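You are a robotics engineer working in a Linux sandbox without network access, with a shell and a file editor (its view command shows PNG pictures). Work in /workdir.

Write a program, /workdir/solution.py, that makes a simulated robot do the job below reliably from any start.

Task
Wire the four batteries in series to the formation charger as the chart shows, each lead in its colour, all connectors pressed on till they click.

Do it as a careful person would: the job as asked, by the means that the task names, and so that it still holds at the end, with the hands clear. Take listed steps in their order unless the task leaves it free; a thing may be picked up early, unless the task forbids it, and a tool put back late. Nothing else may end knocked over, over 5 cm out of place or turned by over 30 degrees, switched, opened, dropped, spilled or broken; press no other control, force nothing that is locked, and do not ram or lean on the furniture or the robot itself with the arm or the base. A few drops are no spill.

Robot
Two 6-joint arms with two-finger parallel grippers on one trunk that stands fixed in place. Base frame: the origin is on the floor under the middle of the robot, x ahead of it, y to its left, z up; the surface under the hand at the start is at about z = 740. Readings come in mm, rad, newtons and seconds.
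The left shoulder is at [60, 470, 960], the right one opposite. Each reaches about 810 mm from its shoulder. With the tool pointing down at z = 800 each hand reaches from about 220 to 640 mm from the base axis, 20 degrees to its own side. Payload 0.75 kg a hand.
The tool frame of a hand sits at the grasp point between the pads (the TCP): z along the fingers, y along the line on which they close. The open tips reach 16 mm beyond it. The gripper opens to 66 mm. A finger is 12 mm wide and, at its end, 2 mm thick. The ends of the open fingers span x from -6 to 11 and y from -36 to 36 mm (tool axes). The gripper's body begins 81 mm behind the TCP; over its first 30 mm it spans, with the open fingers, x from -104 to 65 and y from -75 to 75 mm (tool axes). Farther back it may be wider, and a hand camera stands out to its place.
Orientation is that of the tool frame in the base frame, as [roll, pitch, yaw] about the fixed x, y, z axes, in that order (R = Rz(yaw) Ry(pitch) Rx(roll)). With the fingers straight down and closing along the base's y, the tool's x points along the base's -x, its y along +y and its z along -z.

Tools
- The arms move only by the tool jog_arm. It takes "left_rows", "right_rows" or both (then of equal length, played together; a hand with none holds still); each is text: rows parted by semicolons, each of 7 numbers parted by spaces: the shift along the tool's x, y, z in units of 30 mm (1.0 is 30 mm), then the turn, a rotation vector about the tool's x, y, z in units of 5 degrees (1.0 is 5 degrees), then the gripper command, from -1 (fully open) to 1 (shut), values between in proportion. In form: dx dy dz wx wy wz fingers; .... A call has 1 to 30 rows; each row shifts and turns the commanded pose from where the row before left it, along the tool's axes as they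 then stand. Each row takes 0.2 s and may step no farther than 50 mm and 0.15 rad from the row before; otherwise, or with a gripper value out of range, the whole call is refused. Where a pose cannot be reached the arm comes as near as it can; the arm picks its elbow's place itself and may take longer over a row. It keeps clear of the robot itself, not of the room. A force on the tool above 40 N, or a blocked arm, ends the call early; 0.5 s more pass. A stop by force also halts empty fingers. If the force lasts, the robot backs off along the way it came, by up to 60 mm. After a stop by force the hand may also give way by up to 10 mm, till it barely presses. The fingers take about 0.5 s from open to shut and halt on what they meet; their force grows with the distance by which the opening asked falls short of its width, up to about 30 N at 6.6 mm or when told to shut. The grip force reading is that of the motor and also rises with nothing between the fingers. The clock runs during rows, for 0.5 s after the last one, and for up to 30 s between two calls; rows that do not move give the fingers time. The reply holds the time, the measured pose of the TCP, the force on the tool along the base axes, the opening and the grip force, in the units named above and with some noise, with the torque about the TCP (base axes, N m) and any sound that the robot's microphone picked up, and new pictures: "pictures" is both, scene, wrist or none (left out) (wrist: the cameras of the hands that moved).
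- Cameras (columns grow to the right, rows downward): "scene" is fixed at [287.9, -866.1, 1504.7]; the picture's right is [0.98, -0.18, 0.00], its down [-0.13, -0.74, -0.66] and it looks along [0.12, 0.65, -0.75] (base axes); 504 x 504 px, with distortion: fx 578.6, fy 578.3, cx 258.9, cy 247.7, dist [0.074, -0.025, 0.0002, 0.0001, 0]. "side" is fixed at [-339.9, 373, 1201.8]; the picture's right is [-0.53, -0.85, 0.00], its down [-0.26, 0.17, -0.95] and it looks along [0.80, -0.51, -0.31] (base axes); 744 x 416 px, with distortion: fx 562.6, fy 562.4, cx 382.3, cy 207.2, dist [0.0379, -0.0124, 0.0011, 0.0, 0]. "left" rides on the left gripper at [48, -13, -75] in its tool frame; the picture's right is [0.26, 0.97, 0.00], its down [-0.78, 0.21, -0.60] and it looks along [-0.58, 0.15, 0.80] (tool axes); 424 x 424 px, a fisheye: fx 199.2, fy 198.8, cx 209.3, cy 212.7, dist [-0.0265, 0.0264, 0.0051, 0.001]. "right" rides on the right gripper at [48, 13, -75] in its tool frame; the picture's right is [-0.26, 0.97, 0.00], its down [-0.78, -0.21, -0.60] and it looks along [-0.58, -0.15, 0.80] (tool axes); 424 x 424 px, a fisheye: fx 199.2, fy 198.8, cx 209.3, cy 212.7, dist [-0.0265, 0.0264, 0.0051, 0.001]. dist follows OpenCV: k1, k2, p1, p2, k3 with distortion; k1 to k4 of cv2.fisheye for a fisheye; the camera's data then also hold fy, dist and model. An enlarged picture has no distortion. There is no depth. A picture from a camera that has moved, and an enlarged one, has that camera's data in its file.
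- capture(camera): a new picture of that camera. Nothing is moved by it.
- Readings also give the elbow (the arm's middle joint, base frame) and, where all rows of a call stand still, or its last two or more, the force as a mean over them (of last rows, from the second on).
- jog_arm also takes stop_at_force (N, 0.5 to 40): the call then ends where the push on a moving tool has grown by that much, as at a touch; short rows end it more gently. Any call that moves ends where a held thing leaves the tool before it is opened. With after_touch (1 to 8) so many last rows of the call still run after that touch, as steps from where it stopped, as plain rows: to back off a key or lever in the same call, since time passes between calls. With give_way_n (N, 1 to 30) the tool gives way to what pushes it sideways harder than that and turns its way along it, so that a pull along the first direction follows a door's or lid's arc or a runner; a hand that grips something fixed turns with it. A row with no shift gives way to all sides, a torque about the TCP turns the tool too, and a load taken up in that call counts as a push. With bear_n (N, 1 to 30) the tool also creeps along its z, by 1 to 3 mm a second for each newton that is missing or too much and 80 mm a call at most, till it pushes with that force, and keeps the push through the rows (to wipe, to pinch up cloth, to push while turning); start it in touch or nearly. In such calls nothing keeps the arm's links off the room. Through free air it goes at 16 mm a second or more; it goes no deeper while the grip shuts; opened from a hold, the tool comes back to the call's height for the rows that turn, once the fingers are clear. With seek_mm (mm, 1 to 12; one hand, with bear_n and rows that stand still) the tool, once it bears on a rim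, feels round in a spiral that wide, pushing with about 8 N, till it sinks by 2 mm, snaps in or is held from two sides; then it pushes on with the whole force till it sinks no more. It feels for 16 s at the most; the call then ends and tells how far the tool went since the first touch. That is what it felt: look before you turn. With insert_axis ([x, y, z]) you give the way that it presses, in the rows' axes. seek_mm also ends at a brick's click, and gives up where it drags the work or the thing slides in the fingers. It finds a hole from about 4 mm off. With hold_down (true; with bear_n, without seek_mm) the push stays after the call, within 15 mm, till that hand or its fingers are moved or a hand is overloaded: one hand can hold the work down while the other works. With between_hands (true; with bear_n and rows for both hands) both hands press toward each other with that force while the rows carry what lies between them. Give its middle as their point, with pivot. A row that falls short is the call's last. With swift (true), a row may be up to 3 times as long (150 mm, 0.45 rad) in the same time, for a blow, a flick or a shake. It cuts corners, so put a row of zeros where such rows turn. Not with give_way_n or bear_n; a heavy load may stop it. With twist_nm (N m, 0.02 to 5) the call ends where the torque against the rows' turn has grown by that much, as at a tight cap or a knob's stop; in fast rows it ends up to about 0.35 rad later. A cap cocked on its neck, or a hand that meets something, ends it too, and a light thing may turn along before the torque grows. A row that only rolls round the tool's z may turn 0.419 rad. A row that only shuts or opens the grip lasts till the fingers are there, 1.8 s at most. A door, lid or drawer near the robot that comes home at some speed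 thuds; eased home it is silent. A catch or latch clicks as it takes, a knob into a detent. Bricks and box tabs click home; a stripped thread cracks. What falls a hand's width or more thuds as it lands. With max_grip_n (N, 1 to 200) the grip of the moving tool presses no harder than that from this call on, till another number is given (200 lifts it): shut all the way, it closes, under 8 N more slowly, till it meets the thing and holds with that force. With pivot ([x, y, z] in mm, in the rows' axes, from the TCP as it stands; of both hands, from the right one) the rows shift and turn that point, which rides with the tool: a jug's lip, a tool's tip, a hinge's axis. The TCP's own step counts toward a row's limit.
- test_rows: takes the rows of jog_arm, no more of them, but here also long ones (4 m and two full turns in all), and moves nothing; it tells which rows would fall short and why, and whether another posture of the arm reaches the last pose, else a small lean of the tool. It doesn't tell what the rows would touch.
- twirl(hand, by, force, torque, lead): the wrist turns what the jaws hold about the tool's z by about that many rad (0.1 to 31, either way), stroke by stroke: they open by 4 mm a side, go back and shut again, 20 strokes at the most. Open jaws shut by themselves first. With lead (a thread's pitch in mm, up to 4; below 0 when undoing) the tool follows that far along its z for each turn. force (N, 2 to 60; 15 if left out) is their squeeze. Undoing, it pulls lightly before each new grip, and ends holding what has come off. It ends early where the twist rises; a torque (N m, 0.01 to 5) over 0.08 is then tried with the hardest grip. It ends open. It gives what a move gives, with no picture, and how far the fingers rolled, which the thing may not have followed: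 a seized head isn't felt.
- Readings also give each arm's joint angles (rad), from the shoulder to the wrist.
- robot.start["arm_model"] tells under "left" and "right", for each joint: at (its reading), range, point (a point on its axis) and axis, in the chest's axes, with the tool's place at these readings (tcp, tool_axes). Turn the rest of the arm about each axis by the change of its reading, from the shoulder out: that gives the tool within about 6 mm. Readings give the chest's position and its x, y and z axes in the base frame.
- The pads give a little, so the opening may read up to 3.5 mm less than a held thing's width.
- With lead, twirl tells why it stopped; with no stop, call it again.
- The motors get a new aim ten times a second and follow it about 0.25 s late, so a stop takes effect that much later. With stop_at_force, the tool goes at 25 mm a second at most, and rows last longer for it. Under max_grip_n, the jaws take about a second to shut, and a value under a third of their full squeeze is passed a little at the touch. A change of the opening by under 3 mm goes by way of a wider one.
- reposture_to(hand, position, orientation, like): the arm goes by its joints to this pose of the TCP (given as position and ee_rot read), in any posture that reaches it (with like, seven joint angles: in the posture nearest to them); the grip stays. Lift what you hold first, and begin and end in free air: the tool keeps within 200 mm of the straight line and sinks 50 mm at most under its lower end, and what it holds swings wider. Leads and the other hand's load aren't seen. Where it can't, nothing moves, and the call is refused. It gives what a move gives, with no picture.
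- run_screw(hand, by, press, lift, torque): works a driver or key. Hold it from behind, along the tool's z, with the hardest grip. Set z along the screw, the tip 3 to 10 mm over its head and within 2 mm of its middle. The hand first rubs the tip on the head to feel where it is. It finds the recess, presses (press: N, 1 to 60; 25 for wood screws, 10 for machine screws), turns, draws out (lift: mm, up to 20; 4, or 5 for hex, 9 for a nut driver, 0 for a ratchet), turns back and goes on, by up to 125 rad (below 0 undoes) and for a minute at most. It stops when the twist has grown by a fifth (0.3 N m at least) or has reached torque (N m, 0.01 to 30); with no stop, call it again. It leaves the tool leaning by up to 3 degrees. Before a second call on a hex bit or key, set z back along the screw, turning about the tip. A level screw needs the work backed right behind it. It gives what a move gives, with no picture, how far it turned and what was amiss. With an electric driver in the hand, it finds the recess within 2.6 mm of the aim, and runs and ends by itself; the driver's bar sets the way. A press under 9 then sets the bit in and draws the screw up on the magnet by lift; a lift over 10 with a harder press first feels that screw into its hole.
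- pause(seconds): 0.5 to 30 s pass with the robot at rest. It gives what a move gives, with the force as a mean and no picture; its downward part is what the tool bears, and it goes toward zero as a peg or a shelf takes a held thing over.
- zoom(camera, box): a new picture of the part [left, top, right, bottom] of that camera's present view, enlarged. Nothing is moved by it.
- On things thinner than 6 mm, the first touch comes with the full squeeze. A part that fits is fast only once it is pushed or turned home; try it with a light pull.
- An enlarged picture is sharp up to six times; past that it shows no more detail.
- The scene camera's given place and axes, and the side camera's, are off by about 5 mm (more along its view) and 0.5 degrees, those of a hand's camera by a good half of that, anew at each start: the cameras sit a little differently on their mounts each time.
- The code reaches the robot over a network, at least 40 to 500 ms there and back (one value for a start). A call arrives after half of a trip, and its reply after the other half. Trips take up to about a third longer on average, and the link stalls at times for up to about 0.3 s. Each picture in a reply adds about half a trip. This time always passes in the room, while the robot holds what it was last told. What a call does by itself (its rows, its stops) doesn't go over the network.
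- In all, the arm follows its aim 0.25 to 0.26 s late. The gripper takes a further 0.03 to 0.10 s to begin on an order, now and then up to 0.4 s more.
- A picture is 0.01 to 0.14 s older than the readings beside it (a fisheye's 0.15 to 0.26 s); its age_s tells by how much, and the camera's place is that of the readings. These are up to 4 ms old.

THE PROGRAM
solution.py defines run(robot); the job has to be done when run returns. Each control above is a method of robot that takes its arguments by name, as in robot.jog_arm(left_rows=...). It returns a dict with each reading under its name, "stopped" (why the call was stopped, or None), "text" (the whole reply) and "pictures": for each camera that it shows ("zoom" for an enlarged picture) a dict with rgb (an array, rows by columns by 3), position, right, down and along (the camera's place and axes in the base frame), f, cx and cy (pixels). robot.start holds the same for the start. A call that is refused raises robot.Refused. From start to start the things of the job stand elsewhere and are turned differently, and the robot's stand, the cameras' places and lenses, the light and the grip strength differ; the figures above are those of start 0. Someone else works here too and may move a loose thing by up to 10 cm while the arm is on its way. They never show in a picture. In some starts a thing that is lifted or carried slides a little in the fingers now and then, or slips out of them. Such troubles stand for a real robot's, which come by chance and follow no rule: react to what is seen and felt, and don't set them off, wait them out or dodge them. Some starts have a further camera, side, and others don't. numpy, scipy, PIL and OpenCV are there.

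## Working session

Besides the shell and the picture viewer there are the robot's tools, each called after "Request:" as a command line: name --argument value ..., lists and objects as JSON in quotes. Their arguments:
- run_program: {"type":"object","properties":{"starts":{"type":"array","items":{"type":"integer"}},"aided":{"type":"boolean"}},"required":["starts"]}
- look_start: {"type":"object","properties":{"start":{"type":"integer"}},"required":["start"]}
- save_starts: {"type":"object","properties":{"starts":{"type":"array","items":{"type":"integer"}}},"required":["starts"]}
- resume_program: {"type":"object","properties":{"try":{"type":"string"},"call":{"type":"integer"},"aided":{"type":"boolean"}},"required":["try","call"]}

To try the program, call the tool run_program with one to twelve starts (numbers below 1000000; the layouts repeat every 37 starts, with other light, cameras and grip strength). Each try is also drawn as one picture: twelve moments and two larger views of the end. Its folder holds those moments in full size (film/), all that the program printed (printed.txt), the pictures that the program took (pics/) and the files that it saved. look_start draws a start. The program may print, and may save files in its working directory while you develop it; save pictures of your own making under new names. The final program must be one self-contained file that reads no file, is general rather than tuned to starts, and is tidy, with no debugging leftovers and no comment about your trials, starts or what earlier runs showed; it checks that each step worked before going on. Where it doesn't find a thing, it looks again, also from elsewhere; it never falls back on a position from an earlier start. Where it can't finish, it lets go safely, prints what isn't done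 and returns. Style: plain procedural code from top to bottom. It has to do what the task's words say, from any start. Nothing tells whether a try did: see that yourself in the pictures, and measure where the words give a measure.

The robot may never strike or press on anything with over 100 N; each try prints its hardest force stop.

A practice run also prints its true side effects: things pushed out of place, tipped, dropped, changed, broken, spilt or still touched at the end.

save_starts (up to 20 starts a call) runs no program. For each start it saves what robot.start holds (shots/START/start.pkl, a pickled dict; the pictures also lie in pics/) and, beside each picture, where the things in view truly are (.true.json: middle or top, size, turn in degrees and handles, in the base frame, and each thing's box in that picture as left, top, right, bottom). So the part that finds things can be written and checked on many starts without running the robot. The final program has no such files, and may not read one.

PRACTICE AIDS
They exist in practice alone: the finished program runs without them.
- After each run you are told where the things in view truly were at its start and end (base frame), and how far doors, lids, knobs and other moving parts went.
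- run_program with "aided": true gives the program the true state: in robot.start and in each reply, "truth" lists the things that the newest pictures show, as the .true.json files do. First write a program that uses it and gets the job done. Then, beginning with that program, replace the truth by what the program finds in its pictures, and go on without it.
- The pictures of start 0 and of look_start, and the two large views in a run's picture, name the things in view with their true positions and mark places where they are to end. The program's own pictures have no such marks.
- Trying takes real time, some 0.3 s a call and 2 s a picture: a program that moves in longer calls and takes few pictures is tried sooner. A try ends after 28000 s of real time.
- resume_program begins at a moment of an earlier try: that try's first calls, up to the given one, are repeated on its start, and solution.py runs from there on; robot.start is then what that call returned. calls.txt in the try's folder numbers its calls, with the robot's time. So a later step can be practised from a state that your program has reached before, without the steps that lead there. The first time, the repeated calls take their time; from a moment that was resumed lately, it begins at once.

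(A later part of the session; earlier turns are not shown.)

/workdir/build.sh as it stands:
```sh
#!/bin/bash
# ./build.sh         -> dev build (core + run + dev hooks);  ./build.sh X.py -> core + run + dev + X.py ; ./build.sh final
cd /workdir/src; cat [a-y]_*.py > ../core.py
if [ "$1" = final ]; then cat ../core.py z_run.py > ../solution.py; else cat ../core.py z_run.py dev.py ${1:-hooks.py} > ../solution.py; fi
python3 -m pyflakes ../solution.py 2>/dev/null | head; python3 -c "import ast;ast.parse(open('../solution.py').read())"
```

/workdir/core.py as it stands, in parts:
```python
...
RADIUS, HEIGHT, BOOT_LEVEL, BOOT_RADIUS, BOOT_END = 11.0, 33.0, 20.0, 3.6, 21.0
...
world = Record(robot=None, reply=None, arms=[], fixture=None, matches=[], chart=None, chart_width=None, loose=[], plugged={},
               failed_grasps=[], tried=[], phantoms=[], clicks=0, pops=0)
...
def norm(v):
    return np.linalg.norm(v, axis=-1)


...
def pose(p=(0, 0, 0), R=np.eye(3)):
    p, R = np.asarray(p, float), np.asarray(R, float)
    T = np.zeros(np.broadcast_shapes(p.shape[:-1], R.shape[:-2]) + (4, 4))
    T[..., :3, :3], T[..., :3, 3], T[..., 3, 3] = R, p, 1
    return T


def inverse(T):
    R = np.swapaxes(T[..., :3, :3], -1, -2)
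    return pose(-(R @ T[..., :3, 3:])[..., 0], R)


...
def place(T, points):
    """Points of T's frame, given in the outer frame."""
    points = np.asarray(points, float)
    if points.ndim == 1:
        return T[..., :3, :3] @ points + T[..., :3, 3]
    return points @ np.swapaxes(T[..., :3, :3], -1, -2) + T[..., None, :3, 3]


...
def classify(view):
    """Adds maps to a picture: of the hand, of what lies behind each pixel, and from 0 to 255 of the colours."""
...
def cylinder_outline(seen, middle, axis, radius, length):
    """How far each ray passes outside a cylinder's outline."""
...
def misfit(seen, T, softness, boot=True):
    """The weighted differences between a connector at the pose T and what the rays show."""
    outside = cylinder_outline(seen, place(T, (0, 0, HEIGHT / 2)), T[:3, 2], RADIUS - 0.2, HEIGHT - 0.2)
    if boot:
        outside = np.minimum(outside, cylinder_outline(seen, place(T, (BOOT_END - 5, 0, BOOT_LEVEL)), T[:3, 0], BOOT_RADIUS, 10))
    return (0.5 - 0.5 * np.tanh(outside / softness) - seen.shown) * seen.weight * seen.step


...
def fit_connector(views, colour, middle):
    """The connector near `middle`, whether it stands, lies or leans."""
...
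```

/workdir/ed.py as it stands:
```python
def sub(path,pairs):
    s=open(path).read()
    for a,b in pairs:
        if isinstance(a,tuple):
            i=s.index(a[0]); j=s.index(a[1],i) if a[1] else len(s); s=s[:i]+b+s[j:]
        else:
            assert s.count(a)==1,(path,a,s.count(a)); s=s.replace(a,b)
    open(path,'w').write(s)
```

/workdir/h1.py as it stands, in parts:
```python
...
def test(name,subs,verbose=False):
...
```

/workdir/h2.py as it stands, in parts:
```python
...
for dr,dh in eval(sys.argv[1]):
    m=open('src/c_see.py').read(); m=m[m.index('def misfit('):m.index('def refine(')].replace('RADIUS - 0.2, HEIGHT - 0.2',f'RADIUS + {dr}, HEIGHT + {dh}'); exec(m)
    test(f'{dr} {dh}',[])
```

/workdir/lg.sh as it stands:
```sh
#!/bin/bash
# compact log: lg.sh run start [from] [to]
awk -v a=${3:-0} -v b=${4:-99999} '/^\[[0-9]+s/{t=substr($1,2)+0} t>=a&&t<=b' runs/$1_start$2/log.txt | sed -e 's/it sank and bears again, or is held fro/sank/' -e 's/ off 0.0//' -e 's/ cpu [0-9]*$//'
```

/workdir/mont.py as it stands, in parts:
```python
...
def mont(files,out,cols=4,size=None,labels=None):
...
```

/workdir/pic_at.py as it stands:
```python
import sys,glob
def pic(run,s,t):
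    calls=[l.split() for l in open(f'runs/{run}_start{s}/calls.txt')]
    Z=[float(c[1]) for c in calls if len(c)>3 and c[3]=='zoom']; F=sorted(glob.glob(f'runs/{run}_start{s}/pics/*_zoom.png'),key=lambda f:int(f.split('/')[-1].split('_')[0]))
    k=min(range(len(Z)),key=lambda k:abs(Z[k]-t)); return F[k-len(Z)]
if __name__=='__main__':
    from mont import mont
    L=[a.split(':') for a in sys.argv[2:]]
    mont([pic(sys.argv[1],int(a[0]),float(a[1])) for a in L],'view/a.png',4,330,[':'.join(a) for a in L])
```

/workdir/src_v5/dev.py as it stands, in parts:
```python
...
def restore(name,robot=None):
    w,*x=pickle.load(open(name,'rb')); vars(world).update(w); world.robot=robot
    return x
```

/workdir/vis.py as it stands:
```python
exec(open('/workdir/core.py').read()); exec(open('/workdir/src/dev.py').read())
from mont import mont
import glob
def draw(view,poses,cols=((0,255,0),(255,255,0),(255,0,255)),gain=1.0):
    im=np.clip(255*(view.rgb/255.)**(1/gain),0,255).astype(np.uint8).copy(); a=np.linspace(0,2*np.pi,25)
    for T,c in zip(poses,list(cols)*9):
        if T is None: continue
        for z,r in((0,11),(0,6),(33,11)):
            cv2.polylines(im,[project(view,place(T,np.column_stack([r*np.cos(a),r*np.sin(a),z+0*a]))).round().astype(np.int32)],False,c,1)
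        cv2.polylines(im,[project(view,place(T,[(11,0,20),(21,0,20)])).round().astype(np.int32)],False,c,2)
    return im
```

View /workdir/view/a.png

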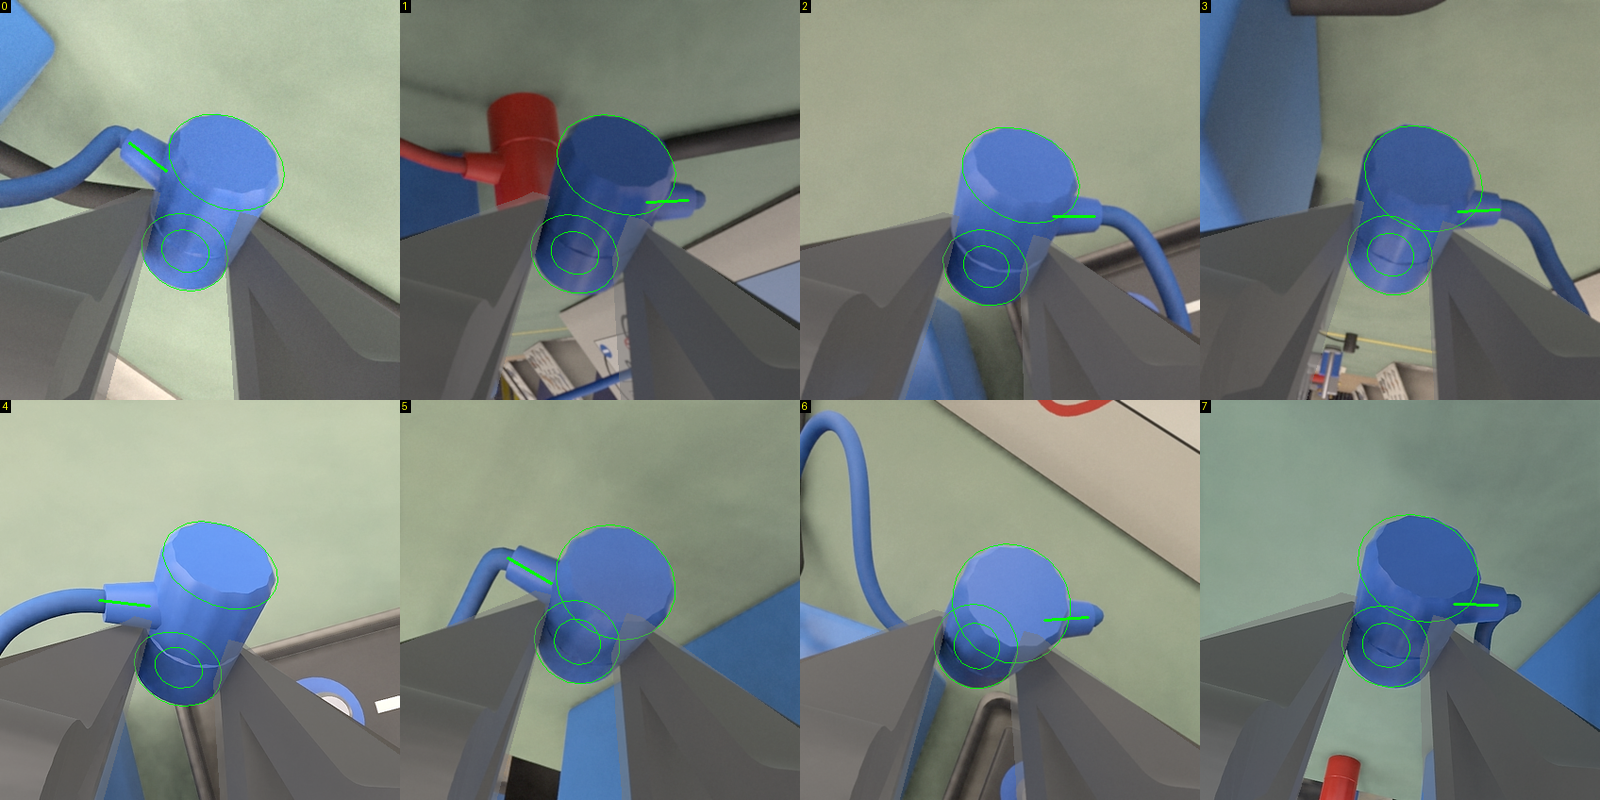

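```bash
cd /workdir; cat > h4.py <<'EOF'
exec(open('h1.py').read().split("if __name__")[0])
import sys
NEW='''def misfit(seen, T, softness, boot=True):
    outside = cylinder_outline(seen, place(T, (0, 0, HEIGHT / 2 - %s * boot)), T[:3, 2], RADIUS - 0.2 - %s * boot, HEIGHT - 0.2 - %s * boot)
    if boot:
        outside = np.minimum(outside, cylinder_outline(seen, place(T, (BOOT_END - 5, 0, BOOT_LEVEL)), T[:3, 0], BOOT_RADIUS, 10))
    return (0.5 - 0.5 * np.tanh(outside / softness) - seen.shown) * seen.weight * seen.step
'''
EX=[]
for f in sorted(glob.glob('runs/027_start*/*_exam.pkl'))[::2]:
    V,col,m,T=restore(f); EX.append((dict(vars(world)),[classify(v) for v in V],col,m,T))
def table(name):
    E=[]
    for w,V,col,m,T in EX:
        vars(world).update(w); c=fit_connector(V,col,m)
        if c is None or c.flaw>1.3: continue
        o=np.append(np.round((world.fixture[:2,3]-(25,0))/50)*50+(25,0),0); l=place(inverse(world.fixture),c.middle)
        t=min(T,key=lambda t:norm(t['centre']-o-l)); e=l-(t['centre']-o)
        E.append([e@c.pose[:3,2],norm(e),abs(np.degrees(np.arccos(c.pose[2,2]))-t['tilt']),c.margin,c.flaw])
    E=np.array(E); print(name,'table',len(E),'mean',E.mean(0).round(2),'sd',E.std(0).round(2),'min margin',np.sort(E[:,3])[:4].round(),flush=True)
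for a in eval(sys.argv[1]):
    exec(NEW%a)
    if any(a): test(str(a),[])
    table(str(a))
EOF
export OMP_NUM_THREADS=1; (timeout 570 python3 h4.py "[(0,0,0),(0.5,0.2,1.2)]" & timeout 570 python3 h4.py "[(0.4,0.15,1.0),(0.6,0.1,1.4)]"; wait)
```

```text
(0.4, 0.15, 1.0) 36 mean [-0.3 -0.6 -0.6 -1.4] sd [1.  0.7 1.5 1.7]
(0.4, 0.15, 1.0) 7 mean [ 0.5  0.7 -0.1  0.2] sd [0.8 1.2 1.6 1.3]
(0, 0, 0) table 35 mean [ -0.31   1.73   1.32 125.86   0.08] sd [ 0.95  0.93  1.65 33.62  0.05] min margin [55. 77. 84. 90.]
(0.5, 0.2, 1.2) 36 mean [-0.2 -0.6 -0.8 -0.9] sd [1.  0.7 1.5 1.8]
(0.5, 0.2, 1.2) 7 mean [ 0.6  0.7 -0.4  0.1] sd [0.8 1.2 1.6 1.3]
(0.4, 0.15, 1.0) table 35 mean [  0.09   1.62   1.06 128.32   0.08] sd [ 0.87  0.93  1.08 33.05  0.05] min margin [55. 79. 86. 97.]
(0.5, 0.2, 1.2) table 35 mean [  0.18   1.62   1.09 128.58   0.08] sd [ 0.86  0.93  1.07 33.09  0.05] min margin [53. 79. 86. 97.]
(0.6, 0.1, 1.4) 36 mean [-0.1 -0.6 -0.7 -0.8] sd [1.  0.7 1.5 1.7]
(0.6, 0.1, 1.4) 7 mean [ 0.4  0.7 -0.3 -2.4] sd [0.9 1.2 1.8 4. ]
(0.6, 0.1, 1.4) table 35 mean [  0.24   1.62   1.06 128.88   0.08] sd [ 0.86  0.93  1.03 32.46  0.05] min margin [56. 80. 88. 97.]
```

```bash
cd /workdir; python3 - <<'EOF'
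from ed import sub
sub('src/c_see.py',[(("def misfit(","    if boot:"),'''def misfit(seen, T, softness, boot=True):
    """The weighted differences between a connector at the pose T and what the rays show; the boot comes with the top's bevel."""
    radius, length = (RADIUS - 0.4, HEIGHT - 1.2) if boot else (RADIUS - 0.2, HEIGHT)
    outside = cylinder_outline(seen, place(T, (0, 0, length / 2)), T[:3, 2], radius, length - 0.2)
''')])
EOF
./lg.sh 027 101 285 305 | cut -c1-260; echo; ./lg.sh 027 106 485 530 | cut -c1-330; echo;  ./lg.sh 027 109 160 215 | cut -c1-260; echo; ./lg.sh 027 107 545 640 | cut -c1-200; echo; ./lg.sh 027 110 285 366 | cut -c1-200; ./lg.sh 027 110 560 584 | cut -c1-200;  ./lg.sh 027 112 330 358 | cut -c1-200
```

```text
[290s #142] grip 0 -> 20.8 
[290s #142] take lean 90 s 5.6 off 0.7 around -120 q [ 0.18  0.71  1.54  0.05  0.88 -2.79] 
[292s #143] pivot_plans 58 lean 44 s 5.6 off 0.7 around -120 at (57.0,375.0,751.0) tilt 90 top@90 boot@0/-30 
[299s #145] bring_down True [ 6.1 -3.9 17.2]
[299s #146] !! jog_arm stopped in row 1 (left hand): the force on the tool passed its limit at 40 N (the readings are from after the stop); the commanded pose is now the measured one None
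[304s #147] pivot end [ 1.7 -2.5  6.6] [51.5 43.3 62.2] ang [-21.7  11.2  -0.2] [8.0, 1.2, -3.4] 20.5

[489s #236] grip 0 -> 20.8 
[489s #236] take lean 26 s 13.3 off 1.2 around -165 q [0.6  0.48 2.14 0.7  0.75 0.87] 
[504s #239] lay True from [-135.  221.] to [-23. 385.] root at [-20. 387. 981.] 
[519s #246] lower_on_post charger+  q [ 0.99  0.98  0.63 -0.15  1.95 -0.34] (-62.5,218.3,878.6) tilt 1 top@163 boot@90/-0 | true [-63. 220. 881.] err [ 0.5 -1.7 -2.4] tilt 1 yaw 90.0
      (1.3,-0.6,852.3)(-0.7,-0.3,849.6)(0.5,-1.7,846.8)(0.8,-0.1,845.9) END [  0.2  -1.6 827.2] CLICK  sank[' [-0.1, -0.2, -5.9]']
[524s #250] !! reposture_to stopped (left hand): the arm was blocked; the commanded pose is now the measured one None
[524s #250] resume lead [  4. -18.  50.   0.  87.  -2.] q [ 0.97  1.05  0.32 -0.09  2.   -0.36] 
[524s #250] plug charger+ CLICKED 
[524s #251] !! jog_arm stopped in row 1 (left hand): the force on the tool passed its limit at 40 N (the readings are from after the stop); the commanded pose is now the measured one None
[526s #251] travel FAILED 

[160s #79] observe red
      red (135.8,314.2,757.3) tilt 3 top@-138 boot@65/2 flaw 0.15 -> (array([138., 193.]), 99.0, True)
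      red (138.4,192.6,757.4) tilt 5 top@128 boot@178/-3 flaw 0.25 -> (array([136., 314.]), 99.0, True)
      blu (-140.9,371.6,756.9) tilt 2 top@-120 boot@-45/-0 flaw 0.11 -> (array([ 62., 417.]), 99.0, True)
      blu (62.1,417.1,757.2) tilt 2 top@-126 boot@-143/-2 flaw 0.15 -> (array([-141.,  372.]), 99.0, True)
[160s #79] best_option 0.63+1.61 left [136. 314.] charger+ lean 24 s 11.0 around 15  anchor [-23. 385.]
[183s #85] examine True (135.4,314.1,756.5) tilt 1 top@139 boot@63/-0 flaw 0.07 views 3 | true [136. 314. 756.] err [-0.6  0.1  0.5] tilt 0 yaw 64.0 
[183s #85] best_option 2.77+1.62 left [135. 314.] charger+ lean 24 s 14.0 around 23  anchor [-23. 385.] 
[199s #90] last_look [-0.   0.5 -0. ] 
[205s #96] !! jog_arm stopped in row 3 (left hand): the force on the tool passed its limit at 40 N (the readings are from after the stop); the commanded pose is now the measured one None
[211s #99] take FAILED 

[560s #257] examine True (-97.8,361.2,751.7) tilt 92 top@-24 boot@-114/13 flaw 0.04 views 3 | true [-97. 361. 751.] err [-0.8  0.2  0.7] tilt 90 yaw -114.0 
[560s #257] best_option 1.03+0.00 left [-98. 361.] A+ lean 90 s 5.5 around -98 PIVOT anchor [-62. 220.] 
[566s #261] last_look [-0.2 -0.1 -0.2] 
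[576s #267] take FAILED 
[590s #277] observe red
      red (-97.6,360.6,751.8) tilt 92 top@-25 boot@-115/4 flaw 0.13 -> (array([-62., 220.]), 99.0, True) 
[590s #277] best_option 0.54+0.00 left [-98. 361.] A+ lean 100 s 5.5 around -105 PIVOT anchor [-62. 220.] 
[610s #284] examine True (-97.8,361.1,751.5) tilt 91 top@-24 boot@-114/13 flaw 0.05 views 3 | true [-97. 361. 751.] err [-0.8  0.1  0.5] tilt 90 yaw -114.0 
[610s #284] best_option 1.11+0.00 left [-98. 361.] A+ lean -90 s 5.5 around 90 PIVOT anchor [-62. 220.] 
[621s #288] last_look [ 0.3 -0.2 -0.5] 
[632s #296] grip 0 -> 21.1 
[632s #296] take lean -90 s 5.1 off 2.7 around 90 q [ 0.51  0.64  1.7   0.31  0.82 -0.13] 
[632s #297] !! jog_arm stopped in row 6 (left hand): the held thing left the tool; the commanded pose is now the measured one None
[639s #300] lift FAILED 

[289s #133] examine True (-7.6,393.5,750.6) tilt 90 top@82 boot@42/90 flaw 0.04 views 3 | true [ -7. 395. 751.] err [-0.6 -1.5 -0.4] tilt 90 yaw 160.0 
[289s #133] best_option 0.29+0.00 left [ -8. 394.] D- lean -80 s 8.0 around 180 PIVOT anchor [ 62. 220.] 
[300s #137] last_look [-0.1  0.7 -0.2] 
[309s #144] grip 0 -> 20.8 
[309s #144] take lean -80 s 7.5 off 0.5 around -179 q [0.3  0.77 1.43 0.21 0.94 1.6 ] 
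[316s #148] lift FAILED 
[329s #158] observe blue
      blu (-12.3,392.7,751.1) tilt 88 top@-108 boot@154/78 flaw 0.09 -> (array([ 62., 220.]), 99.0, True)
      red (-151.5,317.6,756.9) tilt 3 top@-4 boot@150/3 flaw 0.41 -> None
[329s #158] best_option -1.67+0.00 left [-12. 393.] D- lean -100 s 8.0 around 165 PIVOT anchor [ 62. 220.] 
[345s #164] examine True (-12.7,393.1,750.3) tilt 90 top@72 boot@-16/88 flaw 0.04 views 3 | true [-12. 394. 751.] err [-0.7 -0.9 -0.7] tilt 90 yaw -17.0 
[345s #164] best_option 0.15+0.00 left [-13. 393.] D- lean 90 s 8.0 around -15 PIVOT anchor [ 62. 220.] 
[360s #169] last_look gone 
[365s #172] take FAILED 
[568s #274] examine True (-86.1,398.0,750.2) tilt 90 top@59 boot@-31/-17 flaw 0.07 views 3 | true [-86. 399. 751.] err [-0.1 -1.  -0.8] tilt 90 yaw -31.0 
[568s #274] best_option 1.36+0.00 left [-86. 398.] A+ lean 90 s 8.0 around -112 PIVOT anchor [-62. 220.] 
[575s #278] last_look [-0.3 -0.1 -0.1] 
[583s #283] take FAILED 
[340s #138] last_look [1.3 2.  0.3] 
[357s #148] take FAILED 
```

```bash
cd /workdir; python3 pic_at.py 027 107:566 110:575 109:199 112:340 107:560 110:568 109:183 110:360; grep -E " (56[6-9]|57[0-6])\.[0-9] s" runs/027_start107/calls.txt;  grep -E " (19[89]|20[0-9]|21[01])\.[0-9] s" runs/027_start109/calls.txt; ./lg.sh 027 112 300 345 | cut -c1-200
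```

```text
260 566.3 s jog_arm
261 566.5 s zoom
262 568.1 s jog_arm
263 569.2 s jog_arm
264 570.8 s jog_arm
265 572.3 s jog_arm
266 574.4 s jog_arm
267 575.7 s jog_arm
89 199.0 s jog_arm
90 199.1 s zoom
91 200.3 s jog_arm
92 201.3 s jog_arm
93 202.8 s jog_arm
94 204.0 s jog_arm
95 205.2 s jog_arm
96 206.3 s jog_arm
97 208.2 s jog_arm
98 210.2 s jog_arm
99 211.3 s jog_arm
[305s #127] observe blue
      blu (38.3,407.1,752.2) tilt 93 top@125 boot@37/32 flaw 0.35 -> (array([ 62., 220.]), 99.0, True)
      red (70.4,329.5,795.9) tilt 11 top@116 boot@61/-6 flaw 0.73 -> None
[305s #127] best_option 1.75+0.00 left [ 38. 407.] D- lean 51 s 30.2 around -60  anchor [ 62. 220.] 
[324s #133] examine True (37.7,406.7,745.3) tilt 118 top@125 boot@140/61 flaw 0.97 views 3 | true [ 39. 407. 751.] err [-1.3 -0.3 -5.7] tilt 90 yaw 35.0 
[324s #133] best_option 0.22+0.00 left [ 38. 407.] D- lean 125 s 8.0 around 7 PIVOT anchor [ 62. 220.] 
[340s #138] last_look [1.3 2.  0.3] 
```

View /workdir/view/a.png

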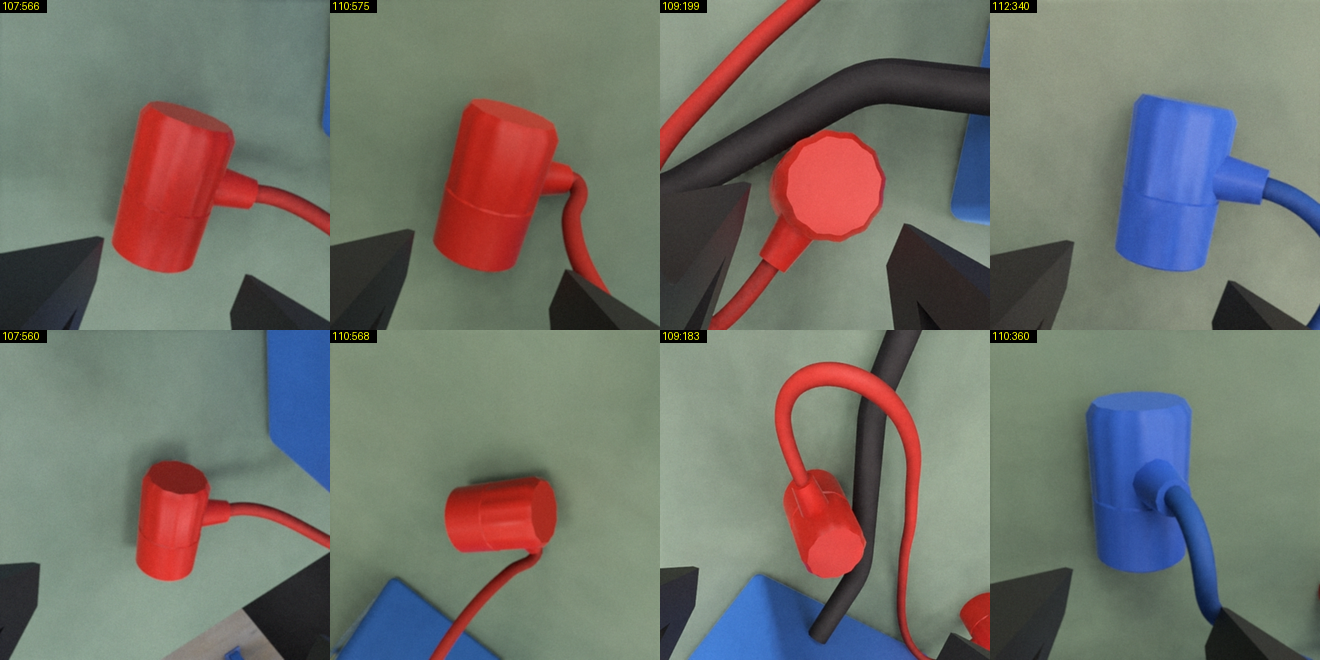

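```bash
cd /workdir; ./build.sh; cat > h5.py <<'EOF'
import sys
exec(open('vis.py').read())
V,col,m,T=restore(sys.argv[1]); V=[classify(v) for v in V]
print([(c.colour,place(inverse(world.fixture),c.middle).round()) for c in world.loose])
c=fit_connector(V,col,m); print(place(inverse(world.fixture),c.middle),c.flaw,c.margin,np.degrees(np.arccos(c.pose[2,2])))
mont([draw(v,[c.pose]) for v in V]+[np.dstack([v.maps[col],v.bare//2,v.hand//2]) for v in V],'view/a.png',len(V),330)
EOF
python3 h5.py runs/027_start112/0133_exam.pkl; ./lg.sh 027 112 250 305 | cut -c1-250
```

```text
[('blue', array([ 38., 407., 745.])), ('red', array([ 70., 330., 796.]))]
[ 37.14 407.32 744.52] 0.9763425846391639 36.95086114686427 118.5898880744124
[250s #99] grip 0 -> 20.9 
[250s #99] take lean 12 s 13.8 off 0.1 around -15 q [0.1  0.86 1.23 0.23 1.13 1.13] 
[259s #101] lay True from [-88. 362.] to [ 17. 385.] root at [ 15. 386. 974.] 
[278s #108] lower_on_post charger-  q [0.39 0.7  1.11 0.21 1.34 1.52] (62.5,224.1,875.7) tilt 0 top@-89 boot@83/0 | true [ 62. 222. 877.] err [ 0.5  2.1 -1.3] tilt 1 yaw 79.0
      (1.0,-1.4,854.0)(0.4,-1.7,850.6)(0.0,-2.0,846.8)(-1.1,0.6,845.2) END [  0.3   1.6 832.2]   sank[' [0.6, -0.2, -5.4]']
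[286s #114] bear_down charger-  (0.3,1.6,832.4|1)(0.3,1.5,832.2|6)(0.4,1.5,832.1|9)(0.5,1.7,831.9|13)(0.5,1.5,829.0|14*)(0.4,1.3,829.2)
[291s #117] plug charger- CLICKED 
[305s #127] observe blue
      blu (38.3,407.1,752.2) tilt 93 top@125 boot@37/32 flaw 0.35 -> (array([ 62., 220.]), 99.0, True)
      red (70.4,329.5,795.9) tilt 11 top@116 boot@61/-6 flaw 0.73 -> None
[305s #127] best_option 1.75+0.00 left [ 38. 407.] D- lean 51 s 30.2 around -60  anchor [ 62. 220.] 
```

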